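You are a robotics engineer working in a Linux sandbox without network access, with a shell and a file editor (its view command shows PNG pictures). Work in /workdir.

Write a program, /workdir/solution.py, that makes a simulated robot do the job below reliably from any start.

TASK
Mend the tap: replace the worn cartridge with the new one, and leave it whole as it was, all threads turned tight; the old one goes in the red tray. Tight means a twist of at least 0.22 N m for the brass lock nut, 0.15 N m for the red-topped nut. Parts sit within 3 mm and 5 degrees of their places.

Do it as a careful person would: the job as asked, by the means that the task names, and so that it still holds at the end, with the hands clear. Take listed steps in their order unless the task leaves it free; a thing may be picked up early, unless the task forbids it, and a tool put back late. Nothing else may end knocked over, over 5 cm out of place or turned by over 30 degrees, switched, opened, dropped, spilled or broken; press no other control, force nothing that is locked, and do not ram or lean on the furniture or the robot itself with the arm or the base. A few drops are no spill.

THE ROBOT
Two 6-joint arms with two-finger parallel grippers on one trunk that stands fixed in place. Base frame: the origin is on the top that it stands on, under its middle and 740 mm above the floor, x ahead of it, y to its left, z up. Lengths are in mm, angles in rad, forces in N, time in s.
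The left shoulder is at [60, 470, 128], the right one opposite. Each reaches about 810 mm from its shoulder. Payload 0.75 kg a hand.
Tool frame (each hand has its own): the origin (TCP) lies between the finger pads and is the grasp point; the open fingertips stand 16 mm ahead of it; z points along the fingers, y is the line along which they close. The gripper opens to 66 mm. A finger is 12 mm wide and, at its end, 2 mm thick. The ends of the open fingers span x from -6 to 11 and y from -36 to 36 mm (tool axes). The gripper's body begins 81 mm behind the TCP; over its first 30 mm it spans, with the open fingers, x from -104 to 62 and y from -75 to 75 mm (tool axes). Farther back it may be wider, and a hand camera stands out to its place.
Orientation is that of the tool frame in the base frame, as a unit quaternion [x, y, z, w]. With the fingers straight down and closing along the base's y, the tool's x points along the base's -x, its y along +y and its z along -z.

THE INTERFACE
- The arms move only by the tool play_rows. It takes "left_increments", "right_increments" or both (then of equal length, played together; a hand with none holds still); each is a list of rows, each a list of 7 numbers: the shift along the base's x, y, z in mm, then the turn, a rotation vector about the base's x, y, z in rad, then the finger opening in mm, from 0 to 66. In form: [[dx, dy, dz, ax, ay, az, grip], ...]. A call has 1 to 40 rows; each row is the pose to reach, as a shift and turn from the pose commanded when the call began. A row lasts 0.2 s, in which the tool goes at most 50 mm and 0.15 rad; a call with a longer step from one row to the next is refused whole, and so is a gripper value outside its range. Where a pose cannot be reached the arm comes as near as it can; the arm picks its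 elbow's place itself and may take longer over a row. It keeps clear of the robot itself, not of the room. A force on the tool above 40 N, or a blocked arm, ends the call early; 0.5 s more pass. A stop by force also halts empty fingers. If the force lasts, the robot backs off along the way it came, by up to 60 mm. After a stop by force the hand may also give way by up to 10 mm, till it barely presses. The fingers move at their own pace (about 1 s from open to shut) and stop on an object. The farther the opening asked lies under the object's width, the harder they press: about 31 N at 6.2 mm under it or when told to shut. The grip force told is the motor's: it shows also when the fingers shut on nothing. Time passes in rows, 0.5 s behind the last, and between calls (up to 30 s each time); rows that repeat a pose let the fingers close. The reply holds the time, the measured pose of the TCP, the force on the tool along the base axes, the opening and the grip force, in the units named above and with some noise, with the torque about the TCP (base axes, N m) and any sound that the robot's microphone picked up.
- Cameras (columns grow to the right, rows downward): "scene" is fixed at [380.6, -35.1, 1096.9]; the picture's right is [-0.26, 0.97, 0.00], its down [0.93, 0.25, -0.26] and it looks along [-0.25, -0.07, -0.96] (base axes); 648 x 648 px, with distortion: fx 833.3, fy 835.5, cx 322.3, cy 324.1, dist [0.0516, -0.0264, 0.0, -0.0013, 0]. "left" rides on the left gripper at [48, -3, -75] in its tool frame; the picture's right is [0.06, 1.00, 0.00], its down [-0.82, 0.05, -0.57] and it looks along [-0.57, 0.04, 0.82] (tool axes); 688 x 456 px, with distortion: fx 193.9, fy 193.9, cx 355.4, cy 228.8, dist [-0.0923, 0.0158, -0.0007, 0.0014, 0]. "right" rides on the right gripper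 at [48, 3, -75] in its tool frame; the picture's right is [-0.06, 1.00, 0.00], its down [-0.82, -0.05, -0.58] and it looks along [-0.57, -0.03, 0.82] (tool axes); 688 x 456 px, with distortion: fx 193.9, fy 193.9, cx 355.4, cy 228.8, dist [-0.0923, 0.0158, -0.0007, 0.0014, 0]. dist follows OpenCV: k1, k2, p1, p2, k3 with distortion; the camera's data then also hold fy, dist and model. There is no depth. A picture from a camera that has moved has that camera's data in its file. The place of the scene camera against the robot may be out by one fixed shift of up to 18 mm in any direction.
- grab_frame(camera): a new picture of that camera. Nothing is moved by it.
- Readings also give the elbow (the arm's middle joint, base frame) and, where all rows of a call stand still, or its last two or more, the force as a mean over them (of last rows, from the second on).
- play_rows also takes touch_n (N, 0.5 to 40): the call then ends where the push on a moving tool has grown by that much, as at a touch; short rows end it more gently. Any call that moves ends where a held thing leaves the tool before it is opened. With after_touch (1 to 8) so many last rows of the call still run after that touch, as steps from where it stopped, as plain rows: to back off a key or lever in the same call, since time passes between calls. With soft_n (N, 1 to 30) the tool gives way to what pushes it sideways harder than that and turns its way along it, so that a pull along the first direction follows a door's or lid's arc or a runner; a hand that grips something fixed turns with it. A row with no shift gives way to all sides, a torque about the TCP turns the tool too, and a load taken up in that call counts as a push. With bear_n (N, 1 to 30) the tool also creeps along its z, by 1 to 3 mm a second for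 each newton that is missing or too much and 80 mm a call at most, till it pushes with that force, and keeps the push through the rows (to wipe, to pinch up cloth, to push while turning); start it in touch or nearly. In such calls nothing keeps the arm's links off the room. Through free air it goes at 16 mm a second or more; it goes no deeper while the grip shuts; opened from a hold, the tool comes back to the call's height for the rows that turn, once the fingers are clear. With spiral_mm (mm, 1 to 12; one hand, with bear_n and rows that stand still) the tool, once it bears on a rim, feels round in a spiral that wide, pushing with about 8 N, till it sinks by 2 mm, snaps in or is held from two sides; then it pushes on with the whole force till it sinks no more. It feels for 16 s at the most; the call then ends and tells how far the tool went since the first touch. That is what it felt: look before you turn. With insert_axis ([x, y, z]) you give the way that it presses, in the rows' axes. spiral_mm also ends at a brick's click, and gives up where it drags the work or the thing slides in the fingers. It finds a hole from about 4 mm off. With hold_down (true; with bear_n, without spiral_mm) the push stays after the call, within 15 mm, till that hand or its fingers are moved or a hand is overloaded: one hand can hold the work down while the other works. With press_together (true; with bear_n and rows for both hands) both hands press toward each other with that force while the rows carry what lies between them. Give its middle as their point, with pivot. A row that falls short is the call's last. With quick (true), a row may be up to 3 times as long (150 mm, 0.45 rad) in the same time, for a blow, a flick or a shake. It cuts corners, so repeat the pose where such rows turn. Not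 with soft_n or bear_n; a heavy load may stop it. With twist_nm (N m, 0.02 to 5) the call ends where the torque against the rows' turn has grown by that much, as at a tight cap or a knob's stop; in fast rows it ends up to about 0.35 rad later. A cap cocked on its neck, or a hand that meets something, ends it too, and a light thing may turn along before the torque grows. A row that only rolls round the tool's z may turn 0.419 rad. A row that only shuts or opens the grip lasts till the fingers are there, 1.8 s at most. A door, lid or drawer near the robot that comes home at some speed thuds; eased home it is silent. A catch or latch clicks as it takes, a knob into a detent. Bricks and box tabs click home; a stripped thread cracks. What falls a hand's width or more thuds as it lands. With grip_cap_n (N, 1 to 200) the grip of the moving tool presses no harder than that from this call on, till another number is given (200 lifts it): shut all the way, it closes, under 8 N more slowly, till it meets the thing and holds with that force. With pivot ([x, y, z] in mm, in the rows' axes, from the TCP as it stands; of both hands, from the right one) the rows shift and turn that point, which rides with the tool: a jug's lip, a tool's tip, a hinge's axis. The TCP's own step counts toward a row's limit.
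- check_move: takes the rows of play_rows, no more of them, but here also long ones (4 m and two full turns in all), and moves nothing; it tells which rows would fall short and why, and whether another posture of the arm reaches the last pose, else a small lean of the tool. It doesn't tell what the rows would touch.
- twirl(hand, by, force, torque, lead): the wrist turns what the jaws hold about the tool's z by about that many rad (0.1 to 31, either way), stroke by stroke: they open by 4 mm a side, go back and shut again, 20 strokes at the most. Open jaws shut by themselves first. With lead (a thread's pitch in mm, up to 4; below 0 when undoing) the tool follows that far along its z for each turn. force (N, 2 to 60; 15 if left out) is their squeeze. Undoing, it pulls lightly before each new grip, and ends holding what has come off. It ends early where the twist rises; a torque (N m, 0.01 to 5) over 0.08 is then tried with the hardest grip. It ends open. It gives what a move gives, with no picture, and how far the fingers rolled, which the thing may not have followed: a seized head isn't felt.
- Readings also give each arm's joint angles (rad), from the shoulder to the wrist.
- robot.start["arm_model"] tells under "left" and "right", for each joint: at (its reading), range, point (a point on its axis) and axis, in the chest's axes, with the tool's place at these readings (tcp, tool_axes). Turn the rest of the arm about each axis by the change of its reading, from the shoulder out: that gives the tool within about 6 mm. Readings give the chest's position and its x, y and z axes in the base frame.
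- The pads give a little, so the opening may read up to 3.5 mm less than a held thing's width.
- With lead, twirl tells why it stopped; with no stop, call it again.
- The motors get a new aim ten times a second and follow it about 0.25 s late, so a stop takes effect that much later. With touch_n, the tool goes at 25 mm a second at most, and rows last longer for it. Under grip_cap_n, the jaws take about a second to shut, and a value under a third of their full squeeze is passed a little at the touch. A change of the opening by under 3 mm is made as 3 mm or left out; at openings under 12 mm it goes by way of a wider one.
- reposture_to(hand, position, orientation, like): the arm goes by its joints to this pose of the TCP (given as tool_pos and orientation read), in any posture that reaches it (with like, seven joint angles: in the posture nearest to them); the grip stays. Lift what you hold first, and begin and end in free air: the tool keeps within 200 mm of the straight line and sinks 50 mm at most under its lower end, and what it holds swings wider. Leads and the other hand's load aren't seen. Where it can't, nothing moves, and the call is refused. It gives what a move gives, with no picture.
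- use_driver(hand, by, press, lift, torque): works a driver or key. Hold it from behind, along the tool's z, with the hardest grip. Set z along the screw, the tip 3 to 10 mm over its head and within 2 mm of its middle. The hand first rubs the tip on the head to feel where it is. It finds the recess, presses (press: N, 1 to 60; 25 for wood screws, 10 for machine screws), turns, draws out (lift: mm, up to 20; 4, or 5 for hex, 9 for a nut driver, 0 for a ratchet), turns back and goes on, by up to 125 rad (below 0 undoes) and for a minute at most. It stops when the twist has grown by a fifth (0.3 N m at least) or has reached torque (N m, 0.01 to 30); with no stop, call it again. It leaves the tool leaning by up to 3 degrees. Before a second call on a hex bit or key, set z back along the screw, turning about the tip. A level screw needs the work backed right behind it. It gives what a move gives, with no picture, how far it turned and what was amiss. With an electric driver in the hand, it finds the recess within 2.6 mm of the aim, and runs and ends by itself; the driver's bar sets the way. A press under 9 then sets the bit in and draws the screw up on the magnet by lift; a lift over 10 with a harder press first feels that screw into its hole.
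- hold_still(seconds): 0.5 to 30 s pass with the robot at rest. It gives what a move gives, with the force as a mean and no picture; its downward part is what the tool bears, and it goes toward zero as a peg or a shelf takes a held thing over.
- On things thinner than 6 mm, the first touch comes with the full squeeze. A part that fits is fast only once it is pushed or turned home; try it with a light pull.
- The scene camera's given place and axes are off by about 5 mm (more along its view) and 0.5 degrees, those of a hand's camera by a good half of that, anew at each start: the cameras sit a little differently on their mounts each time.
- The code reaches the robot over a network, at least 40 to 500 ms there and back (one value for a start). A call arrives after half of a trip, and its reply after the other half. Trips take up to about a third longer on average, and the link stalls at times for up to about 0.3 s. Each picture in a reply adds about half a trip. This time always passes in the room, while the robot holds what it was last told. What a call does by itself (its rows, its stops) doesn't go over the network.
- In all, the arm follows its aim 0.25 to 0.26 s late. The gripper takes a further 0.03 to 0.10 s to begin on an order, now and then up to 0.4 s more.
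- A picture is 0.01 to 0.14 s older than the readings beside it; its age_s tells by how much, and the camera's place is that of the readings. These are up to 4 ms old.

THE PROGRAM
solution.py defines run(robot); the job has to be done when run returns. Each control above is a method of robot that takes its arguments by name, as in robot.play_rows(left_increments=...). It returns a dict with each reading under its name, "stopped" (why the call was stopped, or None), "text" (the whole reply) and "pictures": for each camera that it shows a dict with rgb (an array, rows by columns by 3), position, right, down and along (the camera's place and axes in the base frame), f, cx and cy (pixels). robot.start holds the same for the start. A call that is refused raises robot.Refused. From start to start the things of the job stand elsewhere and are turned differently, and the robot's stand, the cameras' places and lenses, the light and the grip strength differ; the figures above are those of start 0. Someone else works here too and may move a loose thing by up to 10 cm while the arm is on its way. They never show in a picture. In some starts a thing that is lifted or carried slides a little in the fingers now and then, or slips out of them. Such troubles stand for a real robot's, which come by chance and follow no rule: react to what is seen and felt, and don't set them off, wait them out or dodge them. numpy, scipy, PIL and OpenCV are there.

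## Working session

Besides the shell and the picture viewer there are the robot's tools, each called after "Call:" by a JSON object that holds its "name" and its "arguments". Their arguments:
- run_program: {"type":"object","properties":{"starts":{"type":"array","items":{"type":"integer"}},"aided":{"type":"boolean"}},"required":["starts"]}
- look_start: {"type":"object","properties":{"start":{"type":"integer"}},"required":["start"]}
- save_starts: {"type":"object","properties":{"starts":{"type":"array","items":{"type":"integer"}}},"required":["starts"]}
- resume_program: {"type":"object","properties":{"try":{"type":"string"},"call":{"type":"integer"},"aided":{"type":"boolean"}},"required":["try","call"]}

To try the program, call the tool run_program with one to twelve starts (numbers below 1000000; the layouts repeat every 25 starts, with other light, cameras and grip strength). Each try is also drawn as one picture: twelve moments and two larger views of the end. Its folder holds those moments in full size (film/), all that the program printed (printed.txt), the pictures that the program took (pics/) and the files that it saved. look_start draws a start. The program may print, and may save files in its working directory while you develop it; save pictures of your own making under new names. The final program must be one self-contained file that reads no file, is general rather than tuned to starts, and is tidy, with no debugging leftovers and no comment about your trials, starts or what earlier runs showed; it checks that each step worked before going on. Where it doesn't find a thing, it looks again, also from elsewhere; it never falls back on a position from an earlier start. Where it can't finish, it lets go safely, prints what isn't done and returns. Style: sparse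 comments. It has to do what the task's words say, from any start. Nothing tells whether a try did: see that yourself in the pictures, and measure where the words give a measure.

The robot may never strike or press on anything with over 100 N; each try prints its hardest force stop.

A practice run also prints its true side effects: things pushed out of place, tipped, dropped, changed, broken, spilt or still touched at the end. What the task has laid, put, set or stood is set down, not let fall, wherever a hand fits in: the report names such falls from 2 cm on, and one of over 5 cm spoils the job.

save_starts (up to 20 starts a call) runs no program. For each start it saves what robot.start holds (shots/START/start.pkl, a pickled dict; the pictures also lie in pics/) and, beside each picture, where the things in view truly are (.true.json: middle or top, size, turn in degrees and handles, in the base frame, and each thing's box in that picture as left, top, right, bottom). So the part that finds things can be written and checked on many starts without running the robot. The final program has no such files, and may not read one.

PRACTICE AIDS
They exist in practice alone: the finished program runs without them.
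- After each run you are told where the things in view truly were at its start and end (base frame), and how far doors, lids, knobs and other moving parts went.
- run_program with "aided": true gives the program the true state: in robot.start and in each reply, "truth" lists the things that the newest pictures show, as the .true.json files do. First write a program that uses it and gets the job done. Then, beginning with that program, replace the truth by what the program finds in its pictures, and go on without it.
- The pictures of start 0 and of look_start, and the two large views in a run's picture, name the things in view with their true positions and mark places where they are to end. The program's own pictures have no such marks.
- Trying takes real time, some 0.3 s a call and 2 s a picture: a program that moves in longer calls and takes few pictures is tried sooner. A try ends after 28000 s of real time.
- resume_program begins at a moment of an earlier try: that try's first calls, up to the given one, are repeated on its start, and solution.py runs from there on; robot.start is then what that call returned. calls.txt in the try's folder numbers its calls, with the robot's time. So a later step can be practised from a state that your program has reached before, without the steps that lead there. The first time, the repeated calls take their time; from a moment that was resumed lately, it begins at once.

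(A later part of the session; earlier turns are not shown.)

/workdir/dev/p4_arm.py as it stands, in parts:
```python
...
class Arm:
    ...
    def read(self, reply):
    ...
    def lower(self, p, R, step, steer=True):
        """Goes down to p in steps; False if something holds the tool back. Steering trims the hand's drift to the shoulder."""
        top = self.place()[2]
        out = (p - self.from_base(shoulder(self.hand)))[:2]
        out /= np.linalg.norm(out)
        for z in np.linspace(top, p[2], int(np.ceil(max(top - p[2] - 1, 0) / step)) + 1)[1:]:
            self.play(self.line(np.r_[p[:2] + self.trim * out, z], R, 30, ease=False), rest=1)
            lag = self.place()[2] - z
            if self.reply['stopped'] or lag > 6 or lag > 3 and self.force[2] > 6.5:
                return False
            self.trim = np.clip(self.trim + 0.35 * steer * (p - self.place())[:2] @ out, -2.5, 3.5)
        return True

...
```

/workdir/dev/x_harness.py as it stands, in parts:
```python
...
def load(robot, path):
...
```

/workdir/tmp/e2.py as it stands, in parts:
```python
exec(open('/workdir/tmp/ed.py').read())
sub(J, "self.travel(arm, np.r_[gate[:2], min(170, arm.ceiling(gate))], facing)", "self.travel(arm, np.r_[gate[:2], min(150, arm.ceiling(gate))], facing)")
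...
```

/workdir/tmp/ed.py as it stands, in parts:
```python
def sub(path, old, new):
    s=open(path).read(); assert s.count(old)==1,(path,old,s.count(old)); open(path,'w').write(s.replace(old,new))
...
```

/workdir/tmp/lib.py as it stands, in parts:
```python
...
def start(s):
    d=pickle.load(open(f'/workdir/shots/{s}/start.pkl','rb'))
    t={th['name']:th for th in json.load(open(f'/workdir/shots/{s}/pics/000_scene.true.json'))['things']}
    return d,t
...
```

```bash
cd /workdir; cat dev/p6_bench.py
```

```text
class Bench:
    """What is known of the table top, and how the hands get about on it."""

    def __init__(self, robot):
        self.robot = robot
        self.arms = [Arm(robot, hand) for hand in SIDE]
        self.main, self.busy = self.arms[0], None
        self.parts = tap_parts()
        self.red, self.handle, self.dome, self.lock, self.worn, self.new = self.parts
        self.new.on_tap, self.new.at = False, None
        self.tray = None
        self.cells = lattice(np.zeros(3), 480, CELL)
        self.bare = np.zeros(self.cells.shape[:2], bool)

    def columns(self, arm, but=None):
        """Everything that stands on the table, as (x, y, radius, top)."""
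        robot = [(0, 0, 50, 45), (0, 0, 42, 110)] + [(-0.27 * rise, 0, 20, 160 + rise) for rise in range(0, 300, 50)]
        robot += [(*shoulder(hand)[:2], *size) for hand in SIDE for size in ((115, 25), (80, 230))]
        out = [[*np.mean([a.from_base((x, y, 0))[:2] for a in self.arms], 0), radius, top] for x, y, radius, top in robot]
        out += [[0, 0, 22, 92], [0, 76, 14, 6], [0, -76, 14, 6]] + [[x, 0, 12, 62] for x in range(30, 120, 17)]
        out += [[x, y, 36, 14] for x, y, _ in corners(22, 37, 0)]
        out += [part.column() for part in self.parts if part.at is not None and part is not but and part is not arm.holds]
        return np.array(out + ([] if self.tray is None else [[*self.tray[:2], 90, 30]]), float)

    def yaws(self, arm, p, opening, options=None, but=None):
        """Yaws for the hand at p and its clearance at each, -inf out of reach; things right under it don't count."""
        columns = self.columns(arm, but)
        columns = columns[np.linalg.norm(columns[:, :2] - p[:2], axis=1) > 35]
        options = arm.ahead() + np.arange(-21, 22) / 10 if options is None else np.asarray(options)
        able = [abs(yaw - arm.ahead()) < 2.15 and arm.can_take(p, down(yaw)) for yaw in options]
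        return options, np.where(able, [clearance(p, yaw, opening, columns) for yaw in options], -np.inf)

    def best_yaw(self, arm, p, opening, wish=None, options=None, but=None):
        options, gaps = self.yaws(arm, p, opening, options, but)
        if gaps.max() == -np.inf:
            raise Trouble('a place is out of reach of the %s arm' % arm.hand)
        return options[np.argmax(np.minimum(gaps, 22) - 5 * abs(options - (arm.ahead() if wish is None else wish)))]

    def arc(self, arm, p, opening):
        """The range of yaw through which the hand can turn at p."""
        options, gaps = self.yaws(arm, p, opening)
        for room in (18, 14, 10, 7):
            runs, _ = ndi.label(gaps >= min(room, gaps.max() - 10))
            free = options[runs == np.bincount(runs)[1:].argmax() + 1]
            if np.ptp(free) > 1.45:
                break
        middle = np.clip(arm.ahead(), min(free[0] + 1.6, free.mean()), max(free[-1] - 1.6, free.mean()))
        return max(free[0], middle - 1.6), min(free[-1], middle + 1.6)

    def travel(self, arm, p, yaw, grip=None):
        """Up, across by a clear way and down to p."""
        if self.busy not in (None, arm):
            self.park(self.busy)
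        self.busy = arm
        start, first, columns = arm.place(), arm.yaw(), self.columns(arm)
        low = max(start[2], p[2], 102 + (arm.holds.hanging() if arm.holds else 20))
        home = arm.from_base(shoulder(arm.hand)) - (start + p) / 2
        detours = [0 * UP, rz(arm.ahead()) @ [90, 0, 0], home * [90, 90, 0] / np.linalg.norm(home)]
        best = -np.inf, None
        for detour in detours:
            for level in np.arange(low, max(low + 1, 250), 15):
                way = [start, (start + p) / 2 + detour, p] if detour.any() else [start, p]
                way = np.array([[*w[:2], min(level, arm.ceiling(w))] for w in way])
                along = np.linspace(0, len(way) - 1, 25)
                path = np.array([np.interp(along, range(len(way)), c) for c in way.T]).T
                gap = min(clearance(w, a, 66, columns, arm.holds) for w, a in zip(path, np.linspace(first, yaw, 25)))
                if min(gap, 9) > best[0] + 0.5:
                    best = min(gap, 9), way
        way = best[1]
        if way[0][2] > start[2] + 2:
            arm.move(way[0], down(first))
        for w, a in zip(way[1:], np.linspace(first, yaw, len(way))[1:]):
            arm.move(w, down(a), grip=grip)
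        if way[-1][2] > p[2] + 2:
            arm.move(p, down(yaw))

    def park(self, arm):
        self.busy = None
        self.travel(arm, arm.from_base(shoulder(arm.hand) + [240, 30 * SIDE[arm.hand], 130]), arm.ahead())
        self.busy = None

    def look_from(self, arm, p, yaw, grip=None):
        p = arm.within_reach(p)
        self.travel(arm, p, self.best_yaw(arm, p, 66, yaw), grip)
        return arm.look()

    def find_tap(self):
        """A rough place and turn of the tap in the base frame, with the arms out of the way."""
        for arm in self.arms:
            arm.move(shoulder(arm.hand) + [240, 30 * SIDE[arm.hand], 170], down(0))
        middle = np.array([100.0, 0, 0])
        found = spot_tap(View(self.robot.grab_frame(camera='scene')['pictures']['scene']), middle, 400, [RED_MARK])
        for arm, x, y in [(arm, x, y) for arm in self.arms for x, y in ((150, 60), (150, 200), (280, 120))]:
            if not found:
                arm.move([x, -y * SIDE[arm.hand], 290], down(0))
                found = spot_tap(arm.look(), middle, 400)
                arm.move(shoulder(arm.hand) + [240, 30 * SIDE[arm.hand], 170], down(0))
        if not found:
            raise Trouble('the tap was not found')
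        return found

    def calibrate(self, arm):
        """Measures the arm against the tap from several sides; returns the pictures."""
        side, views = SIDE[arm.hand], []

        def vantage(forward, outward, z, yaw):
            p = rz(arm.ahead()) @ [forward, -side * outward, z]
            return self.look_from(arm, p, arm.ahead() + side * yaw, 66)

        for pose in ((40, 60, 270, 0), (40, 30, 250, 0.5), (80, 110, 260, 0), (20, 0, 240, 0)):
            view = vantage(*pose)
            found = spot_tap(view, np.zeros(3), 140)
            if found:
                arm.expect(arm.to_base(found[0]) * [1, 1, 0], wrap(arm.cal[3] + found[1]))
                arm.sight_fingers(view)
                if arm.sight_tap(view):
                    views.append(view)
                    break
        else:
            raise Trouble('the %s hand did not find the tap' % arm.hand)
        poses = [(-10, 180, 230, 0.2), (130, 160, 220, 0), (70, 0, 230, 0), (0, 0, 212, 1.4), (0, 0, 202, -0.9)]
        for pose in poses if arm.ceiling(np.zeros(3)) > 210 else poses[:-1]:
            views.append(vantage(*pose))
            arm.sight_fingers(views[-1])
            arm.sight_tap(views[-1])
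        if len(arm.sightings) < len(views) + 2 * 3:
            raise Trouble('the %s hand saw too little of the tap' % arm.hand)
        for view in views:
            view.pose = arm.camera(view.q)
        return views

    def survey(self):
        place, turn = self.find_tap()
        for arm in self.arms:
            arm.expect(place, turn)
        views = [view for arm in sorted(self.arms, key=lambda arm: arm.ceiling(np.zeros(3))) for view in self.calibrate(arm)]
        for view in views:
            self.bare |= view.shows('table', self.cells)
        turns = [self.handle.turn for view in views[-3:] if self.see_on_tap(view, self.handle, self.handle.seat)]
        self.handle.home_turn = np.median(turns or [0.0])
        self.see_tray(views)
        self.see(views, self.new)
        if self.tray is None:
            self.search(self.see_tray, 'red tray')
        self.main = max(self.arms, key=lambda arm: (
            min(arm.ceiling(np.zeros(3)), 250), np.linalg.norm(arm.from_base(shoulder(arm.hand)) - self.tray)))

    def see_tray(self, views):
        found = [widest(ndi.binary_fill_holes(view.shows('red', self.cells + 15 * UP)), self.cells) for view in views]
        found = [(middle, radius) for middle, radius in found if 45 < radius < 110]
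        if found:
            self.tray = max(found, key=lambda f: -abs(f[1] - 75))[0] + 4 * UP
        return bool(found)

    def see(self, views, part, middle=np.zeros(3), half=450):
        """Looks for a part that stands on the table round middle, and notes where it is."""
        marks = part.marks + [('table' if part is self.red else 'ground', ring(part.radius + 9, 0, 12)[0])]
        others = np.array([other.at for other in self.parts if other is not part and other.at is not None] + [0 * UP])
        best = 0.42
        for view in views:
            for p, turn, like in guesses(view, marks, lattice(middle, half, 1.5 if half < 50 else 4), part.turns):
                spread = [4, 4, 0.3, 1e-3, 1e-3, 0.15 if part.period else 1e-3]
                p, R, share = fit_shape(view, part.shape, p, rz(turn), spread, (7, 5, 3, 1.5))
                if share * like ** 0.5 > best and np.linalg.norm((others - p)[:, :2], axis=1).min() > 25:
                    best, part.at, part.on_tap = share * like ** 0.5, p, False
                    part.turn += wrap(heading(R) - part.turn, part.period) if part.period else 0
        return best > 0.42

    def see_on_tap(self, view, part, highest):
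        """Looks for a part on the tap's axis, from its seat up to this height, and notes where it is."""
        spread = [1.2, 1.2, 2, 1e-3, 1e-3, 0.1 if part.period else 1e-3]
        fits = [fit_shape(view, part.shape, part.axis + z * UP, rz(turn), spread)
                for z in np.arange(part.seat, max(highest, part.seat) + 1, 4) for turn in part.turns]
        likes = [likeness(view, part.marks, p[None], R)[0] for p, R, _ in fits]
        like, (p, R, share) = max(zip(likes, fits), key=lambda f: f[1][2] * min(f[0], 0.7) ** 0.5)
        log('   on tap', part.name, p.round(1), 'yaw %.2f share %.2f like %.2f' % (heading(R), share, like))
        if share * like ** 0.5 < 0.39:
            return False
        part.at, part.turn, part.on_tap = p, heading(R), True
        return True

    def search(self, spot, name):
        """Looks round with both hands until spot finds the thing in a picture."""
        for arm in sorted(self.arms, key=lambda arm: arm is not self.busy):
            side = SIDE[arm.hand]
            for x, y, yaw in ((170, 170, 0), (60, 190, 0.4), (260, 60, 0), (250, 280, 0), (-20, 260, 0), (200, 0, 1.2)):
                p = arm.from_base([x, -side * y, 220])
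                if spot([self.look_from(arm, p, arm.ahead() + side * yaw, None if arm.holds else 66)]):
                    return
            if arm.holds:
                break
        raise Trouble('the %s was not found' % name)

    def free_spot(self, part, arms):
        """Bare table near the tap that all these arms reach, with room for the hand.

        The strip that both arms reach is spared for passing parts from one to the other.
        """
        room = ndi.distance_transform_edt(self.bare)[::2, ::2].ravel() * CELL
        cells = self.cells[::2, ::2].reshape(-1, 3)
        columns = self.columns(arms[0], part)
        gap = (np.linalg.norm(cells[:, None, :2] - columns[:, :2], axis=2) - columns[:, 2]).min(1)
        far = {arm: np.linalg.norm((cells - arm.from_base(shoulder(arm.hand)))[:, :2], axis=1) for arm in self.arms}
        cost = np.linalg.norm(cells, axis=1) + 4 * np.maximum(70 - room, 0) + 4 * np.maximum(70 - gap, 0)
        cost += 2 * sum(np.clip(610 - far[arm], 0, 60) for arm in self.arms if arm not in arms)
        reached = np.all([(far[arm] > 220) & (far[arm] < 545) for arm in arms], 0)
        for margin in (18, 8):
            fit = np.flatnonzero(reached & (np.minimum(room + 6, gap) > part.radius + margin))
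            for k in fit[np.argsort(cost[fit])][:150]:
                if all(self.yaws(arm, cells[k] + part.hang * UP, part.opening, but=part)[1].max() > margin for arm in arms):
                    return cells[k]
        raise Trouble('no room on the table for the %s' % part.name)
```

```bash
cd /workdir; cat dev/p7_job.py dev/z_run.py
```

```text
class Job(Bench):
    """The handling of the parts. A held part's pose is kept in the frame of the hand at yaw 0."""

    def grip(self, arm, part):
        arm.fingers(0)
        if abs(arm.opening - part.width) > 4:
            raise Mishap('the fingers did not close on the %s' % part.name)
        arm.holds, arm.gap = part, arm.opening
        hang = arm.place()[2] - part.at[2]
        part.held = -hang * UP, rz(part.turn - arm.yaw())

    def see_in_hand(self, arm, view, part):
        """Measures how the part sits between the fingers."""
        pose, (e, E) = view.pose, arm.eye()
        view.pose = down(0) @ e, down(0) @ E
        spread, best = [3, 1, 2, 2e-3, 2e-3, 0.05 if part.period else 1e-3], 0.45
        foot, R = part.held
        for shift in [(0, 0, 0)] + [(x, 0, z) for z in (-5, 0, -10) for x in (0, 5, -5)]:
            p, Q, share = fit_shape(view, part.shape, foot + shift, R, spread, (6, 4, 2.5, 1.5))
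            if share > best:
                best, part.held = share, (p, Q)
            if best > 0.6:
                break
        view.pose = pose

    def holding_at(self, part, foot, yaw):
        """The tool's place that has the held part's foot at this point."""
        return foot - rz(yaw) @ part.held[0]

    def grip_yaws(self, part):
        return part.turn + part.period * (np.arange(-4, 4) + 0.5) if part.period else None

    def pick(self, arm, part):
        """Takes a part from the table."""
        def aim():
            p = part.at + part.hang * UP
            wish = arm.ahead() + (part.turn - part.home_turn if part in (self.handle, self.dome) else 0)
            return p, self.best_yaw(arm, p, part.opening, wish, self.grip_yaws(part), part)

        for _ in range(3):
            p, yaw = aim()
            self.travel(arm, np.r_[p[:2], 122], yaw, part.opening)
            view = [arm.look()]
            if not (self.see(view, part, part.at, 20) or self.see(view, part, part.at, 150)):
                raise Mishap('the %s is not where it was' % part.name)
            if np.linalg.norm((part.at - p)[:2]) < 12:
                break
            if arm.ceiling(part.at) < 130:
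                return False
        p, yaw = aim()
        arm.move(np.r_[p[:2], max(part.shape.height + 24, p[2] + 16)], down(yaw), tol=1.2)
        if not arm.lower(p, down(yaw), 18):
            raise Mishap('the fingers met something over the %s' % part.name)
        self.grip(arm, part)
        return True

    def take_off(self, arm, part):
        """Takes a part off the tap and lifts it clear."""
        z = part.at[2] + part.hang
        self.travel(arm, min(z + 25, 192) * UP, self.best_yaw(arm, z * UP, part.opening), part.opening)
        if not self.see_on_tap(arm.look(), part, part.at[2]):
            raise Mishap('the %s was not seen on the tap' % part.name)
        if part.held is None:
            part.axis = np.r_[np.clip(part.at[:2], -2.5, 2.5), 0]
        part.at = part.axis + (z - part.hang) * UP
        yaw = self.best_yaw(arm, z * UP, part.opening, options=self.grip_yaws(part))
        arm.move(part.axis + arm.place()[2] * UP, down(yaw), tol=1.2)
        if not arm.lower(part.axis + z * UP, down(yaw), 9):
            raise Mishap('the fingers met something over the %s' % part.name)
        self.grip(arm, part)
        if part.thread:
            self.unscrew(arm, part)
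        elif not self.comes_loose(arm, part):
            raise Mishap('the %s did not come loose' % part.name)
        arm.move(part.axis + (part.clear + part.hang + 12) * UP, down(arm.yaw()), 60, free=False)
        part.on_tap, part.at = False, None

    def comes_loose(self, arm, part):
        start, R = arm.tool()
        for rise in (8,) if part.thread else (8, 16):
            arm.play(arm.line(start + rise * UP, R, 25))
            risen = arm.place()[2] - start[2]
            if risen > rise - 3.5 or risen > rise / 2 and arm.force[2] > -8:
                return True
        return False

    def regrip(self, arm, part, yaw):
        """Lets go of a nut on its thread and takes it again at another yaw."""
        arm.release(part.opening - 2)
        arm.roll(yaw - arm.yaw(), free=True)
        arm.settle(part.axis + (part.seat + part.hang + 0.5) * UP, down(yaw), 1.3)
        self.grip(arm, part)

    def unscrew(self, arm, part):
        low, high = self.arc(arm, arm.place(), part.opening)
        turned = 0.0
        for _ in range(80):
            before = arm.yaw()
            arm.roll(max(high - before, 0.05))
            turned += arm.yaw() - before
            if turned > part.thread.run + 2:
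                hang = arm.place()[2] - part.seat - part.thread.rise
                if self.comes_loose(arm, part):
                    part.held = -hang * UP, np.eye(3)
                    return
            if turned > 2.5 * part.thread.run:
                break
            self.regrip(arm, part, low)
        raise Trouble('the %s does not come off its thread' % part.name)

    def screw_on(self, arm, part):
        """Runs a nut down in long strokes, then draws it tight in short steps.

        The twist is the wrist's torque less that of free running. A hand that strays has begun to slip round the nut.
        """
        thread = part.thread
        low, high = self.arc(arm, arm.place(), part.opening)
        turned, idle, twists, strayed = 0.0, [0.15], [0.0, 0.0], False
        arm.bear(arm.q, 4)
        for _ in range(150):
            if strayed or arm.yaw() - low < 0.1:
                self.regrip(arm, part, high)
                arm.bear(arm.q, 3)
            before = arm.yaw()
            if turned < thread.run - 1.2 and twists[-1] < 0.12:
                arm.roll(-min(before - low, thread.run - 1 - turned), twist_nm=0.25)
            else:
                step = np.clip((thread.aim + 0.04 - twists[-1]) / thread.stiffness, 0.04, 0.2)
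                arm.send([arm.aim + np.r_[0, 0, 0, 0, 0, SIDE[arm.hand] * step]], rest=1)
            turned += before - arm.yaw()
            twists.append(arm.torque[2] - np.median(idle))
            if twists[-1] < 0.08:
                idle.append(arm.torque[2])
            strayed = np.linalg.norm((arm.place() - part.axis)[:2]) > 3.2
            second, first = sorted(twists)[-2:]
            tight = (first + second) / 2 > thread.tight + 0.04
            if second >= thread.aim or tight and strayed or turned > 1.6 * thread.run or sum(np.array(twists) > thread.tight) > 8:
                break
        arm.release(part.opening)
        log('   tight', part.name, 'turned %.2f idle %.2f' % (turned, np.median(idle)), np.round(twists[-9:], 2))
        if not tight or turned < 0.7 * thread.run:
            raise Mishap('the %s did not run down and come tight' % part.name)

    def press_home(self, arm, part):
        """Pushes the dome down with the fingertips until it snaps in."""
        top = part.seat + part.shape.height + 19
        arm.move(part.axis + (top + 7) * UP, speed=60)
        arm.fingers(31)
        p, R = part.axis + (top + 7) * UP, down(arm.yaw())
        arm.settle(p, R, 1.0)
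        arm.lower(p - 16 * UP, R, 4, False)
        q, snapped = arm.q, False
        for force in (14, 19, 23, 27, 31):
            arm.bear(q, force)
            snapped = 'snap' in arm.reply['text'] or 'click' in arm.reply['text']
            if snapped or arm.reply['stopped']:
                break
        arm.slack()
        return snapped

    def put_on(self, arm, part):
        """Brings the held part down into its place on the tap."""
        rest = part.seat + (part.thread.rise if part.thread else 0)
        wish = part.home_turn - heading(part.held[1]) if part in (self.handle, self.dome) else arm.ahead()
        options = wish + part.period * np.arange(-4, 5) if part.period else None
        yaw = self.best_yaw(arm, (part.seat + part.hang) * UP, part.opening, wish, options)
        clear = max(part.entry + 24, part.clear + 12)
        self.travel(arm, self.holding_at(part, part.axis + clear * UP, yaw), yaw)
        for offset in ((0, 0), (0, 0), (2, 0), (-2, 0), (0, 2), (0, -2), (3, 3), (-3, -3), (3, -3), (-3, 3)):
            self.see_in_hand(arm, arm.look(), part)
            if part.period:
                yaw += wrap(part.home_turn - heading(part.held[1]) - yaw, part.period)
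            p, R = self.holding_at(part, part.axis + np.r_[offset, 0], yaw), down(yaw)
            arm.settle(np.r_[p[:2], arm.place()[2]], R, 2)
            stages = [(part.entry + 20, 14, True), (part.entry + 2, 4.5, True),
                      (max(part.entry - 7, rest + 3), 4.5, False), (rest + 3, 10, False), (rest - 6, 4, False)]
            all(arm.lower(p + z * UP, R, step, steer) for z, step, steer in stages)
            if arm.place()[2] - p[2] < rest + 3:
                part.on_tap, part.at = True, part.seat * UP
                return
            arm.move(np.r_[p[:2], max(p[2] + part.entry, arm.place()[2]) + 14], R, 40)
        raise Trouble('the %s does not go into its place' % part.name)

    def set_down(self, arm, part, spot, yaw):
        """Lowers the held part from just over a spot until it stands, lets go and checks it."""
        p, R = self.holding_at(part, spot, yaw), down(yaw)
        if arm.lower(p - 14 * UP, R, 4):
            raise Mishap('the %s met no support' % part.name)
        if arm.place()[2] - p[2] > 13:
            self.bare[np.linalg.norm(self.cells - spot, axis=2) < 40] = False
            raise Mishap('the %s came down on something' % part.name)
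        arm.slack()
        part.at = arm.place() + rz(yaw) @ part.held[0]
        part.turn = yaw + heading(part.held[1])
        arm.release(part.opening)
        arm.move(np.r_[arm.place()[:2], 122], R, 120)
        if not self.see([arm.look()], part, part.at, 20):
            raise Mishap('the %s does not stand where it was set down' % part.name)

    def set_aside(self, arm, part, arms):
        """Stands the held part on a patch of table that the hand's last picture shows to be bare."""
        for _ in range(5):
            spot = self.free_spot(part, arms)
            yaw = self.best_yaw(arm, spot + part.hang * UP, part.opening)
            patch = np.linalg.norm(self.cells - spot, axis=2) < 29
            if arm.view.shows('table', self.cells[patch]).mean() < 0.93:
                self.see_in_hand(arm, self.look_from(arm, spot + rz(yaw) @ [35, 0, 175], yaw), part)
            if arm.view.shows('table', self.cells[patch]).mean() >= 0.93:
                self.travel(arm, self.holding_at(part, spot + 16 * UP, yaw), yaw)
                return self.set_down(arm, part, spot, yaw)
            self.bare[patch] = False
            if part is not self.new and not self.new.on_tap:
                self.see([arm.view], self.new, spot, 200)
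        raise Trouble('no room on the table for the %s' % part.name)

    def fetch(self, part, arms):
        """Has one of these arms take the part and returns it; else brings the part within their reach."""
        if part.at is None:
            self.search(lambda views: self.see(views, part), part.name)
        order = sorted(self.arms, key=lambda arm: (arm not in arms, arm is not self.main))
        able = [arm for arm in order if arm.ceiling(part.at) > (195 if part.on_tap else 140)]
        if not able:
            raise Trouble('the %s is out of reach' % part.name)
        arm = able[0]
        if part.on_tap:
            self.take_off(arm, part)
        elif not self.pick(arm, part):
            return None
        if arm in arms:
            return arm
        self.set_aside(arm, part, [arm, arms[0]])
        return None

    def strip(self, part):
        if part.on_tap:
            self.set_aside(self.fetch(part, [self.main]), part, [self.main])
        return True

    def gate(self, arm, part):
        """A place beside the tray, and a yaw, from which the held part can go in just over the rim."""
        end, columns = self.tray + (40 + part.hanging()) * UP, self.columns(arm)
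        wish, best = self.best_yaw(arm, self.tray + part.hang * UP, part.opening), (np.inf,)
        for out in ring(1, 0, 16)[1]:
            start = end + 120 * out
            facing = wrap(np.arctan2(-out[1], -out[0]) - wish)
            yaw = wish + np.clip(facing - np.clip(facing, -1.2, 1.2), -0.8, 0.8)
            gap = min(clearance(p, yaw, part.width, columns, part) for p in np.linspace(start, end, 7))
            cost = np.linalg.norm(start - arm.place()) + 30 * max(13 - gap, 0) + 150 * max(abs(facing) - 1.2, 0)
            if cost < best[0] and arm.ceiling(start) > 150 and arm.can_take(start, down(yaw)):
                best = cost, start, yaw, wish
        return best[1:] or (end, wish, wish)

    def scrap(self, part):
        if not any(arm.ceiling(self.tray) > 130 for arm in self.arms):
            raise Trouble('the tray is out of reach')
        arm = self.fetch(part, [arm for arm in self.arms if arm.ceiling(self.tray) > 130])
        if not arm:
            return False
        for _ in range(3):
            expected = self.tray
            gate, facing, yaw = self.gate(arm, part)
            self.travel(arm, np.r_[gate[:2], min(150, arm.ceiling(gate))], facing)
            self.see_in_hand(arm, arm.look(), part)
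            if not self.see_tray([arm.view]):
                self.search(self.see_tray, 'red tray')
            if arm.ceiling(self.tray) < 100:
                self.set_aside(arm, part, self.arms)
                return False
            if np.linalg.norm(self.tray - expected) < 25:
                break
        self.travel(arm, gate, facing)
        arm.move(self.holding_at(part, self.tray + 40 * UP, yaw), down(yaw), 120)
        arm.move(self.holding_at(part, self.tray + 16 * UP, yaw), down(yaw), 120)
        self.set_down(arm, part, self.tray, yaw)
        if not arm.view.shows('red', ring(30, 0, 24)[0] + part.at).mean() > 0.4:
            self.search(self.see_tray, 'red tray')
        return np.linalg.norm((part.at - self.tray)[:2]) < 50

    def fit(self, part):
        arms = [arm for arm in self.arms if arm is self.main or part is self.new and arm.ceiling(np.zeros(3)) > 195]
        arm = self.fetch(part, arms)
        if not arm:
            return False
        self.put_on(arm, part)
        if part.thread:
            self.screw_on(arm, part)
        else:
            arm.release(part.opening)
        if part is self.dome and not any(self.press_home(arm, part) for _ in range(2)):
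            print('the dome cover was pressed down, but no snap was heard')
        arm.move(np.r_[arm.place()[:2], 192], speed=100)
        if not self.see_on_tap(arm.look(), part, part.seat + 4) or part.at[2] > part.seat + 2.4:
            raise Mishap('the %s does not sit in its place' % part.name)
        return True

    def rise(self, arm):
        p = arm.place()
        arm.move(np.r_[p[:2], max(p[2], min(195, arm.ceiling(p)))], speed=100)

    def save_caught(self, arm, part):
        """Sets down a cartridge that the fingers have caught again by its neck or stem."""
        arm.slack()
        arm.fingers(0)
        if arm.opening < 4:
            return False
        arm.holds, arm.gap = part, arm.opening
        part.held = -np.interp(arm.opening, [7, 13, 21, 30], [82, 60, 50, 43]) * UP, np.eye(3)
        part.on_tap, part.at = False, None
        self.rise(arm)
        self.set_aside(arm, part, [arm])
        return True

    def recover(self, part, why):
        """Lets go after a mishap and finds the part again."""
        arm = self.busy
        if isinstance(why, Slipped) and part in (self.worn, self.new) and self.save_caught(arm, part):
            return
        if arm.holds and not part.on_tap:
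            self.rise(arm)
            arm.look()
            return self.set_aside(arm, part, [arm])
        arm.release(part.opening)
        self.rise(arm)
        near = arm.place() * [1, 1, 0]
        part.on_tap, part.at = False, None
        if arm.ceiling(0 * UP) > 195 and self.see_on_tap(self.look_from(arm, 195 * UP, arm.ahead(), 66), part, part.seat + 8):
            return
        if not self.see([self.look_from(arm, near + 200 * UP, arm.ahead(), 66)], part, near, 200):
            self.search(lambda views: self.see(views, part), part.name)

    def carry_out(self, step, part):
        mishap = None
        for _ in range(9):
            try:
                if mishap:
                    self.recover(part, mishap)
                    mishap = None
                if step(part):
                    return
            except Mishap as why:
                print(why)
                mishap = why
        raise Trouble('the %s could not be handled' % part.name)

    def steps(self):
        cover = [self.red, self.handle, self.dome, self.lock]
        return ([(self.strip, part) for part in cover] + [(self.scrap, self.worn)]
                + [(self.fit, part) for part in [self.new] + cover[::-1]])

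    def stand_down(self):
        """Leaves the hand that worked last empty and clear of the tap."""
        arm = self.busy
        try:
            if arm and arm.holds and not arm.holds.on_tap:
                self.rise(arm)
                self.set_aside(arm, arm.holds, [arm])
            elif arm:
                arm.release(66)
                self.rise(arm)
            if arm:
                self.park(arm)
        except (Trouble, self.robot.Refused) as why:
            print('The hand could not be put away: %s' % why)


def run(robot):
    job = Job(robot)
    todo = job.steps()
    try:
        job.survey()
        while todo:
            job.carry_out(*todo[0])
            del todo[0]
    except (Trouble, robot.Refused) as why:
        print('Stopped: %s' % why)
        print('Not done: ' + ', '.join('%s the %s' % (step.__name__, part.name) for step, part in todo))
    job.stand_down()
```

```bash
cd /workdir; cat dev/x_harness.py dev/e20.py dev/e21.py; cat tmp/lib.py tmp/ed.py tmp/lg.sh mk.sh final.sh; ls runs | tail -40 | tr '\n' ' '
```

```text
import pickle, os, time, copy, traceback
np.set_printoptions(precision=2, suppress=True, linewidth=200)
VIEWS, STATE = [], dict(label='', log=None)

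class Counted:
    def __init__(self, robot, n=0):
        self._r, self.n, self.start, self.Refused = robot, n, robot.start, robot.Refused
    def inject(self, k):
        job, plan = STATE.get('job'), STATE.get('plan', {})
        arm = job and job.busy
        if not arm or not arm.holds or STATE['k'] not in plan or not any(w in callers(9) for w in ('move', 'lower')): return False
        rows = k[arm.hand + '_increments']
        n = plan[STATE['k']]
        if n >= len(rows):
            plan[STATE['k']] -= len(rows); return False
        del plan[STATE['k']]
        rows += [list(rows[-1]) for _ in range(4)]
        for row in rows[n:n + 2]: row[6] = min(66.0, arm.opening + 7)
        del rows[min(n + 4, 40):]
        print('  INJECT', arm.holds.name, callers(5), 'from', arm.place().round(), 'row', n)
        return True
    def __getattr__(self, name):
        f = getattr(self._r, name)
        def call(*a, **k):
            self.n += 1
            STATE.setdefault('t0', time.time())
            if self.n > 1100 or time.time() - STATE['t0'] > 1900: raise SystemError('budget')
            cut = name == 'play_rows' and self.inject(k)
            r = f(*a, **k)
            if cut: r['stopped'] = 'injected slip'
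            if name == 'grab_frame': STATE['truth'] = r.get('truth')
            return r
        return call

def log(*a):
    if STATE['log'] is None: STATE['log'] = open('log.txt', 'w')
    print(*a, file=STATE['log'], flush=True)

def light(view):
    return {k: v for k, v in view.__dict__.items() if k not in ('rgb', 'tint', 'colours')}

def callers(most=3):
    import sys
    f, out = sys._getframe(2), []
    while f and len(out) < most:
        if f.f_code.co_name not in ('play', 'wrapped', '<genexpr>', '<lambda>', '<listcomp>'): out.append(f.f_code.co_name)
        f = f.f_back
    return '<'.join(out)

def instrument():
    send, look, fit = Arm.send, Arm.look, fit_shape
    def wrapped(arm, *a, **k):
        try: return send(arm, *a, **k)
        finally:
            p, R = arm.tool(); r, h = arm.reply, arm.hand
            extra = [l for l in r['text'].split('\n') if not l.startswith(('left_', 'right_', 'chest', 't:', 'stopped')) and 'joints allow' not in l]
            log('#%d t=%.0f %s %-28s p=%s tilt=%s yaw=%.2f open=%.1f gf=%.0f F=%s Mz=%.2f dev=%s %s %s' % (arm.robot.n, r['t'], h[0], callers(), np.round(p, 1), np.round(np.degrees(R[:2, 2]), 1), arm.yaw(), arm.opening,
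                r[h + '_grip_force'], np.round(arm.force, 1), arm.torque[2], np.round((arm.aim + sag(arm.q) - arm.q) * 1e3).astype(int), r['stopped'] or '', extra or ''))
            if r['stopped'] or extra: print('  #%d %s %s %s' % (arm.robot.n, callers(), r['stopped'] or '', extra or ''))
    Arm.send = wrapped
    def looked(arm):
        v = look(arm); v.call, v.hand, v.label = arm.robot.n, arm.hand, STATE['label'] + ' ' + callers()
        VIEWS.append(dict(light(v), cal=arm.cal.copy(), truth=STATE.get('truth')))
        pickle.dump(VIEWS, open('views.pkl', 'wb'))
        log('#%d LOOK %s' % (arm.robot.n, v.label), [(t['name'][:9], t['centre'], t['yaw'], t['tilt']) for t in STATE.get('truth') or [] if 'centre' in t] or '')
        return v
    Arm.look = looked
    def fitted(view, shape, p, R, *a):
        out = fit(view, shape, p, R, *a)
        log('     fit', callers(), 'from', np.round(p, 1), 'to', np.round(out[0], 1), np.round(np.degrees(rotv(out[1])), 1), '%.2f' % out[2])
        return out
    globals()['fit_shape'] = fitted

def save(name, job):
    st = copy.copy(job); st.robot = None; st.arms = []
    for a in job.arms:
        b = copy.copy(a); b.robot = None; b.reply = None; b.sightings = []; st.arms.append(b)
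        if job.main is a: st.main = b
        if job.busy is a: st.busy = b
    def plain(o):
        return {k: v for k, v in o.__dict__.items() if k not in ('shape', 'marks', 'thread', 'holds', 'robot', 'reply', 'sightings', 'view')}
    pickle.dump(dict(n=job.robot.n, arms=[plain(a) for a in job.arms], parts=[plain(p) for p in job.parts], tray=job.tray, bare=job.bare,
        main=job.arms.index(job.main), busy=job.arms.index(job.busy) if job.busy else None), open(name + '.pkl', 'wb'))

def load(robot, path):
    d = pickle.load(open(path, 'rb'))
    robot.start.setdefault('arm_model', pickle.load(open('/workdir/shots/0/start.pkl', 'rb'))['arm_model'])
    job = Job(Counted(robot, d['n']))
    for a, s in zip(job.arms, d['arms']): a.__dict__.update(s)
    for p, s in zip(job.parts, d['parts']): p.__dict__.update({k: s[k] for k in ('at', 'turn', 'axis', 'home_turn', 'on_tap', 'held')})
    job.tray, job.bare, job.main, job.busy = d['tray'], d['bare'], job.arms[d['main']], None if d['busy'] is None else job.arms[d['busy']]
    return job

def drive(robot, resume=None, first=0, last=10, plan=None, skip=False):
    instrument(); t0 = time.time()
    job = load(robot, resume) if resume else Job(Counted(robot))
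    STATE.update(job=job, plan=plan or {}, k=-1)
    try:
        if not resume:
            STATE['label'] = 'survey'; job.survey()
            for a in job.arms: print(a.hand, a.cal[:3], np.degrees(a.cal[3:10]).round(1), a.cal[10:13].round(1), 'n', len(a.sightings), 'rms %.2f' % np.sqrt(np.mean(np.clip(a.misfit(a.cal)[16:], -3, 3) ** 2)))
            print('main', job.main.hand, 'tray', job.main.to_base(job.tray).round(), 'new', None if job.new.at is None else job.main.to_base(job.new.at).round())
        for k, (step, part) in enumerate(job.steps()):
            if not first <= k < last: continue
            save('s%d' % k, job)
            STATE['label'] = '%s %s' % (step.__name__, part.name); log('====', k, STATE['label']); n = job.robot.n
            STATE['k'] = k
            try: job.carry_out(step, part)
            except Trouble as e:
                if not skip: raise
                print('SKIPPED', STATE['label'], repr(e)); part.at, part.on_tap = None, False
                if job.busy: job.busy.holds = None
                continue
            print('%d %-22s from call %3d  t=%.0f real=%.0f at=%s axis=%s' % (k, STATE['label'], n, job.busy.reply['t'], time.time() - t0, None if part.at is None else part.at.round(1), part.axis[:2].round(1)))
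        save('s%d' % last, job); print('end at call', job.robot.n)
        if last == 10: job.stand_down()
    except Exception as e:
        print('FAILED at call', job.robot.n, repr(e)); print(traceback.format_exc()[-900:] if not isinstance(e, Trouble) else '')


def run(robot):
    drive(robot)


def run(robot):
    rng = np.random.default_rng(int(abs(robot.start['right_tool_pos'][0] * 10 + robot.start['left_tool_pos'][1] * 1000)))
    drive(robot, last=6, plan={k: int(rng.integers(8, 36)) for k in range(6)}, skip=True)
import pickle,sys,json,glob,os
from PIL import Image, ImageDraw
for _f in sorted(glob.glob('/workdir/dev/p[0-9]*.py')): exec(open(_f).read())
np.set_printoptions(precision=2,suppress=True,linewidth=200)
def start(s):
    d=pickle.load(open(f'/workdir/shots/{s}/start.pkl','rb'))
    t={th['name']:th for th in json.load(open(f'/workdir/shots/{s}/pics/000_scene.true.json'))['things']}
    return d,t
def u8(a): return np.clip(a,0,255).astype(np.uint8)
def ortho(v,c,z,half,res=0.25,pose=None):
    g=np.arange(-half,half,res)
    X,Y=np.meshgrid(g,g,indexing='ij')
    P=np.stack([X+c[0],Y+c[1],0*X+z],-1)
    uv=v.project(P,pose).astype(np.float32)
    return u8(cv2.remap(v.rgb,uv[...,0],uv[...,1],cv2.INTER_CUBIC))
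def tile(ims,cols,out,labels=None):
    ims=[Image.fromarray(u8(np.ascontiguousarray(i))) if isinstance(i,np.ndarray) else i for i in ims]
    w=max(i.width for i in ims);h=max(i.height for i in ims)
    M=Image.new('RGB',(w*cols,h*((len(ims)+cols-1)//cols)))
    for i,im in enumerate(ims):
        M.paste(im,((i%cols)*w,(i//cols)*h))
        if labels: ImageDraw.Draw(M).text(((i%cols)*w+3,(i//cols)*h+3),str(labels[i]),fill=(255,0,255),font_size=16)
    M.save(out)
def zoom(v,box,sc,pts=(),lines=()):
    x0,y0,x1,y1=[int(b) for b in box]
    im=Image.fromarray(u8(v.rgb if hasattr(v,'rgb') else v)).crop((x0,y0,x1,y1)).resize((int((x1-x0)*sc),int((y1-y0)*sc)),Image.BICUBIC)
    d=ImageDraw.Draw(im)
    for uv,col in pts:
        for u,w in np.reshape(uv,(-1,2)):
            x,y=(u-x0+.5)*sc,(w-y0+.5)*sc
            d.ellipse((x-1.2,y-1.2,x+1.2,y+1.2),fill=col)
    for uv,col in lines:
        d.line([((u-x0+.5)*sc,(w-y0+.5)*sc) for u,w in uv],fill=col)
    return im
def side(v,c,z0,z1,half,res=0.2,pose=None,grid=10):
    p=(pose or v.pose)[0]
    n=np.array([c[0]-p[0],c[1]-p[1],0.]);n/=np.linalg.norm(n);t=np.array([n[1],-n[0],0])
    Z,A=np.meshgrid(np.arange(z1,z0,-res),np.arange(-half,half,res),indexing='ij')
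    P=np.array([c[0],c[1],0.])+A[...,None]*t+Z[...,None]*UP
    uv=v.project(P,pose).astype(np.float32)
    im=Image.fromarray(u8(cv2.remap(v.rgb,uv[...,0],uv[...,1],cv2.INTER_CUBIC))); dr=ImageDraw.Draw(im)
    for z in range(int(np.ceil(z0/grid))*grid,z1+1,grid):
        dr.text((0,(z1-z)/res-5),str(z),fill=(255,0,0))
        for a in range(-half//grid*grid,half+1,grid):
            x,y=(a+half)/res,(z1-z)/res
            dr.rectangle((x-1,y-1,x,y),fill=(255,0,0) if a else (0,255,0))
    return im
class Fake:
    Refused=Exception
    def __init__(s,start): s.start=start
def replay_view(arm,pic,reply):
    arm.read(reply); arm.robot.grab_frame=lambda camera:{'pictures':{camera:pic}}
    return arm.look()
exec(open('/workdir/dev/x_harness.py').read())
def views(run): return [mkview(d) for d in pickle.load(open(f'/workdir/runs/{run}/views.pkl','rb'))]
def getjob(run,k=0):
    d=pickle.load(open('/workdir/shots/0/start.pkl','rb'))
    return load(Fake(d),f'/workdir/runs/{run}/s{k}.pkl')
def views(run,sel=None):
    out=[]
    D=pickle.load(open(f'/workdir/runs/{run}/views.pkl','rb'))
    F=[f for f in sorted(glob.glob(f'/workdir/runs/{run}/pics/*.png'),key=lambda f:int(os.path.basename(f).split('_')[0])) if 'scene' not in f and not os.path.basename(f).startswith('000')]
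    F=F[len(F)-len(D):] if len(F)>=len(D) else F
    for d,f in zip(D,F):
        if sel and not sel(d): continue
        d['rgb']=np.array(Image.open(f).convert('RGB')); d['file']=f
        v=View.__new__(View); v.__dict__.update(d); v.develop(v.rgb.astype(np.float32)); out.append(v)
    return out
def mk(d):
    v=View.__new__(View); v.__dict__.update(d); v.develop(np.array(Image.open(d['file']).convert('RGB')).astype(np.float32)); return v
def sub(path, old, new):
    s=open(path).read(); assert s.count(old)==1,(path,old,s.count(old)); open(path,'w').write(s.replace(old,new))
def block(path, a, b, new):
    s=open(path).read(); i=s.index(a); j=s.index(b,i) if b else len(s); open(path,'w').write(s[:i]+new+s[j:])
B,J,A,P,H='dev/p6_bench.py','dev/p7_job.py','dev/p4_arm.py','dev/p5_parts.py','dev/x_harness.py'
#!/bin/bash
# lg.sh run from to [fit]
f=/workdir/runs/$1/log.txt
awk -v a=$2 -v b=$3 '/^#/{n=substr($1,2)+0} n>=a && n<=b' $f | { if [ -z "$4" ]; then grep -v "^     fit"; else cat; fi; } | sed -e 's/ t=[0-9]* / /' -e 's/  */ /g' | cut -c1-${W:-200}
#!/bin/bash
cd /workdir; cat dev/p[0-9]*.py dev/x_harness.py "${1:-dev/e20.py}" > solution.py; python3 -c "import ast;ast.parse(open('solution.py').read())"
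#!/bin/bash
cd /workdir; cat dev/p[0-9]*.py dev/z_run.py | grep -v "^ *log(" > solution.py; python3 -c "import ast;ast.parse(open('solution.py').read())"; wc -l solution.py
029_start24 029_start5 029_start6 029_start7 030_start1 030_start13 030_start17 030_start18 030_start19 030_start2 030_start20 030_start21 030_start24 030_start3 030_start5 030_start8 031_start0 031_start10 031_start11 031_start12 031_start14 031_start15 031_start16 031_start22 031_start4 031_start6 031_start7 031_start9 032_start100 032_start104 032_start106 032_start107 032_start109 032_start110 032_start111 032_start112 032_start113 032_start114 032_start120 032_start122 
```

```bash
cd /workdir; for r in runs/02[0-9]_* runs/030_* runs/032_*; do grep -H -i -E "slipp|left the|Slipped" $r/printed.txt 2>/dev/null | cut -c1-190; done | head -40; python3 - <<'E'
import pickle,numpy as np
d=pickle.load(open('/workdir/shots/0/start.pkl','rb'))
print(np.round(d['arm_model']['right']['range'],2))
E
```

```text
runs/029_start13/printed.txt:the dome cover slipped out of the fingers
runs/029_start13/printed.txt:FAILED at call 155 Lost('the dome cover slipped out of the fingers')
runs/029_start19/printed.txt:  #242 move<take_off<fetch stopped in row 5 (left hand): the held thing left the tool; the commanded pose is now the measured one 
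runs/029_start19/printed.txt:the worn cartridge slipped out of the fingers
runs/029_start19/printed.txt:FAILED at call 243 Lost('the worn cartridge slipped out of the fingers')
runs/029_start2/printed.txt:  #607 screw_on<fit<carry_out stopped in row 2 (right hand): the held thing left the tool; the commanded pose is now the measured one 
runs/029_start2/printed.txt:the red-topped nut slipped out of the fingers
runs/029_start2/printed.txt:FAILED at call 608 Lost('the red-topped nut slipped out of the fingers')
runs/029_start5/printed.txt:  #559 screw_on<fit<carry_out stopped in row 2 (right hand): the held thing left the tool; the commanded pose is now the measured one 
runs/029_start5/printed.txt:the red-topped nut slipped out of the fingers
runs/029_start5/printed.txt:FAILED at call 560 Lost('the red-topped nut slipped out of the fingers')
runs/030_start13/printed.txt:  #126 move<travel<set_down stopped in row 5 (left hand): the held thing left the tool; the commanded pose is now the measured one ['heard: thud']
runs/030_start13/printed.txt:the cross handle slipped in the fingers
runs/030_start3/printed.txt:  #121 move<travel<set_down stopped in row 8 (right hand): the held thing left the tool; the commanded pose is now the measured one 
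runs/030_start3/printed.txt:the cross handle slipped in the fingers
runs/032_start100/printed.txt:  #199 move<take_off<fetch stopped in row 9 (right hand): the held thing left the tool; the commanded pose is now the measured one 
runs/032_start100/printed.txt:the lock nut slipped in the fingers
runs/032_start100/printed.txt:the lock nut slipped in the fingers
runs/032_start100/printed.txt:the lock nut slipped in the fingers
runs/032_start100/printed.txt:  #249 roll<unscrew<take_off stopped in row 9 (right hand): the held thing left the tool; the commanded pose is now the measured one 
runs/032_start100/printed.txt:the lock nut slipped in the fingers
runs/032_start100/printed.txt:  #397 move<travel<put_on stopped in row 6 (right hand): the held thing left the tool; the commanded pose is now the measured one 
runs/032_start100/printed.txt:the lock nut slipped in the fingers
runs/032_start109/printed.txt:  #206 move<travel<set_aside stopped in row 10 (right hand): the held thing left the tool; the commanded pose is now the measured one 
runs/032_start109/printed.txt:the lock nut slipped in the fingers
runs/032_start112/printed.txt:  #285 move<travel<put_on stopped in row 8 (right hand): the held thing left the tool; the commanded pose is now the measured one 
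runs/032_start112/printed.txt:the lock nut slipped in the fingers
[[-3.05  3.05]
 [-1.82  1.22]
 [ 0.    0.  ]
 [ 0.03  3.11]
 [-3.05  3.05]
 [-1.83  2.2 ]
 [-3.05  3.05]]
```

```bash
cd /workdir; cat tmp/b8.py | head -50; python3 - <<'E'
import pickle,collections,numpy as np
S=pickle.load(open('/workdir/tmp/set2.pkl','rb'))
print(len(S), S[0].keys())
c=collections.Counter()
for d in S:
    for k,(ce,yaw,tilt) in d['tr'].items():
        if tilt>20: c[(d['file'].split('/')[3],k,tuple(int(x/15) for x in ce[:2]),int(ce[2]),int(tilt/10)*10)]+=1
for k,v in sorted(c.items()): print(k,v)
E
```

```text
exec(open('/workdir/tmp/lib.py').read())
S=pickle.load(open('/workdir/tmp/set.pkl','rb'))
def mk(d):
    v=View.__new__(View); v.__dict__.update(d); v.develop(np.array(Image.open(d['file']).convert('RGB')).astype(np.float32)); return v
import collections
res=collections.defaultdict(list)
L=[]
def log(*a): L.append(a)
for d in S:
    k=d['k']
    if not d['where'].startswith(('take_off<','fit<carry')): continue
    v=mk(d); j=Job(Fake(start(0)[0]))
    absent={0:None,1:0,2:1,3:2,4:3,5:3}[k]
    for kk,tag in ((k,d['where'][:4]),(absent,'absent')):
        if kk is None: continue
        part=j.parts[kk]; ok=j.see_on_tap(v,part,part.seat+(8 if tag=='absent' else 0)); w=L[-1][-1].split()
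        res[kk,tag].append((ok,float(w[3]),float(w[5]),L[-1][2][2]-part.seat,float(w[1])))
for key in sorted(res):
    r=np.array(res[key]); print(key,len(r),'ok',r[:,0].sum(),'share',r[:,1].min(),r[:,1].max(),'like',r[:,2].min(),r[:,2].max(),'dz %.1f %.1f'%(r[:,3].min(),r[:,3].max()),'yaw',abs(r[:,4]).max())
906 dict_keys(['pose', 'f', 'c', 'dist', 'q', 'opening', 'call', 'hand', 'label', 'cal', 'truth', 'file', 'tr', 'run', 'step', 'part', 'where'])
('030_start13', 1, (0, 0), 138, 180) 3
('030_start13', 1, (0, 0), 200, 180) 1
('030_start13', 1, (0, 11), 14, 180) 21
('031_start0', 2, (-2, -6), 29, 90) 21
('031_start0', 2, (-1, -6), 28, 90) 14
('031_start0', 3, (5, -10), 15, 180) 19
('031_start0', 5, (2, -8), 16, 90) 14
('031_start10', 2, (-16, -15), 20, 180) 18
('031_start11', 3, (-12, -13), 24, 90) 9
('031_start11', 5, (0, 0), 126, 20) 14
('031_start12', 1, (-6, -4), 18, 40) 15
('031_start12', 1, (-6, -3), 18, 40) 5
('031_start12', 2, (-4, -18), 20, 180) 19
('031_start12', 4, (-8, -2), 16, 90) 11
('031_start14', 3, (-6, -21), 24, 90) 27
('031_start14', 4, (-2, 0), 115, 60) 1
('031_start14', 4, (-1, 0), 118, 50) 16
('031_start14', 4, (-1, 0), 119, 40) 14
('031_start14', 5, (8, 10), 16, 90) 14
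('031_start15', 2, (6, -14), 20, 180) 70
('031_start15', 5, (0, -17), 16, 90) 49
('031_start16', 2, (-8, -5), 28, 90) 16
('031_start16', 2, (-6, -6), 29, 90) 15
('031_start22', 3, (11, 17), 24, 90) 23
('031_start22', 4, (4, 15), 20, 90) 16
('031_start4', 4, (-12, 4), 16, 90) 11
('031_start6', 3, (12, 10), 15, 180) 16
('031_start7', 1, (-10, -9), 14, 180) 29
('031_start7', 2, (2, -16), 20, 180) 23
('031_start9', 5, (4, -16), 16, 90) 14
```

```bash
cd /workdir; python3 - <<'E'
exec(open('/workdir/tmp/ed.py').read())
sub(A,"if self.reply['stopped'] or lag > 6 or lag > 3 and self.force[2] > 6.5:","if self.reply['stopped'] or lag > 6 or self.force[2] > (6.5 if lag > 3 else 12.5):")
sub(J,"if abs(arm.opening - part.width) > 4:","if abs(arm.opening - part.width) > 2.6:")
E
grep -h "red-topped\|INJECT" runs/031_start*/printed.txt | grep -i "INJECT red\|FAILED\|SKIPPED strip red" | cut -c1-160; grep -h "LOOK" runs/031_start0/log.txt | sed -n 12,20p | cut -c1-600
```

```text
  INJECT red-topped nut call<send<move<travel<look_from from [  1.  -1. 196.] row 13
SKIPPED strip red-topped nut Trouble('the red-topped nut was not found')
  INJECT red-topped nut call<send<move<travel<look_from from [  1.  -0. 196.] row 7
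SKIPPED strip red-topped nut Trouble('the red-topped nut was not found')
  INJECT red-topped nut call<send<move<travel<look_from from [ -0.  -1. 196.] row 21
  INJECT red-topped nut call<send<move<travel<look_from from [  0.  -1. 197.] row 4
  INJECT red-topped nut call<send<move<travel<look_from from [ -1.  -1. 196.] row 17
  INJECT red-topped nut call<send<move<travel<look_from from [ -0.  -2. 198.] row 14
  INJECT red-topped nut call<send<move<travel<look_from from [  1.   0. 198.] row 18
  INJECT red-topped nut call<send<move<travel<look_from from [ -1.   1. 199.] row 16
SKIPPED strip red-topped nut Trouble('the left arm was stopped: injected slip')
  INJECT red-topped nut call<send<move<travel<look_from from [ -0.  -0. 198.] row 16
SKIPPED strip red-topped nut Trouble('the red-topped nut was not found')
  INJECT red-topped nut call<send<move<travel<look_from from [  1.   0. 195.] row 19
  INJECT red-topped nut call<send<move<travel<look_from from [ 134. -111.  198.] row 3
  INJECT red-topped nut call<send<move<travel<look_from from [ -1.  -1. 197.] row 16
#40 LOOK survey look_from<vantage<calibrate [('new cartr', [116.0, -299.0, 44.0], 72.0, 0), ('cross han', [115.0, -50.0, 138.0], 90.0, 0), ('gold dome', [115.0, -50.0, 99.0], 90.0, 0), ('red tray', [112.0, 124.0, 15.0], 96.0, 0), ('tap leafl', [-222.0, -188.0, 133.0], 94.0, 0)]
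#43 LOOK strip red-topped nut take_off<fetch<strip [('new cartr', [116.0, -299.0, 44.0], 72.0, 0), ('cross han', [115.0, -50.0, 138.0], 90.0, 0), ('gold dome', [115.0, -50.0, 99.0], 90.0, 0), ('red tray', [112.0, 124.0, 15.0], 96.0, 0), ('tap leafl', [-222.0, -188.0, 133.0], 94.0, 0)]
#90 LOOK strip red-topped nut look_from<recover<carry_out [('new cartr', [116.0, -299.0, 44.0], 72.0, 0), ('cross han', [115.0, -50.0, 138.0], 90.0, 0), ('gold dome', [115.0, -50.0, 99.0], 90.0, 0), ('worn cart', [115.0, -50.0, 120.0], 90.0, 0), ('red tray', [112.0, 124.0, 15.0], 96.0, 0), ('tap leafl', [-222.0, -188.0, 133.0], 94.0, 0)]
#93 LOOK strip red-topped nut look_from<recover<carry_out [('new cartr', [116.0, -299.0, 44.0], 72.0, 0), ('cross han', [115.0, -50.0, 138.0], 90.0, 0), ('gold dome', [115.0, -50.0, 99.0], 90.0, 0), ('red tray', [112.0, 124.0, 15.0], 96.0, 0)]
#96 LOOK strip red-topped nut look_from<search<recover [('new cartr', [116.0, -299.0, 44.0], 72.0, 0), ('cross han', [115.0, -50.0, 138.0], 90.0, 0), ('gold dome', [115.0, -50.0, 99.0], 90.0, 0), ('worn cart', [115.0, -50.0, 120.0], 90.0, 0), ('red tray', [112.0, 124.0, 15.0], 96.0, 0), ('tap leafl', [-222.0, -188.0, 133.0], 94.0, 0)]
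#98 LOOK strip red-topped nut look_from<search<recover [('new cartr', [116.0, -299.0, 44.0], 72.0, 0), ('cross han', [115.0, -50.0, 138.0], 90.0, 0), ('gold dome', [115.0, -50.0, 99.0], 90.0, 0), ('tap leafl', [-222.0, -188.0, 133.0], 94.0, 0), ('red tray', [112.0, 124.0, 15.0], 96.0, 0)]
#100 LOOK strip red-topped nut look_from<search<recover [('new cartr', [116.0, -299.0, 44.0], 72.0, 0), ('cross han', [115.0, -50.0, 138.0], 90.0, 0), ('gold dome', [115.0, -50.0, 99.0], 90.0, 0), ('red tray', [112.0, 124.0, 15.0], 96.0, 0)]
#102 LOOK strip red-topped nut look_from<search<recover [('new cartr', [116.0, -299.0, 44.0], 72.0, 0), ('cross han', [115.0, -50.0, 138.0], 90.0, 0), ('gold dome', [115.0, -50.0, 99.0], 90.0, 0), ('red tray', [112.0, 124.0, 15.0], 96.0, 0)]
#105 LOOK strip red-topped nut look_from<search<recover [('new cartr', [116.0, -299.0, 44.0], 72.0, 0), ('cross han', [115.0, -50.0, 138.0], 90.0, 0), ('gold dome', [115.0, -50.0, 99.0], 90.0, 0), ('worn cart', [115.0, -50.0, 120.0], 90.0, 0), ('tap leafl', [-222.0, -188.0, 133.0], 94.0, 0), ('red tray', [112.0, 124.0, 15.0], 96.0, 0)]
```

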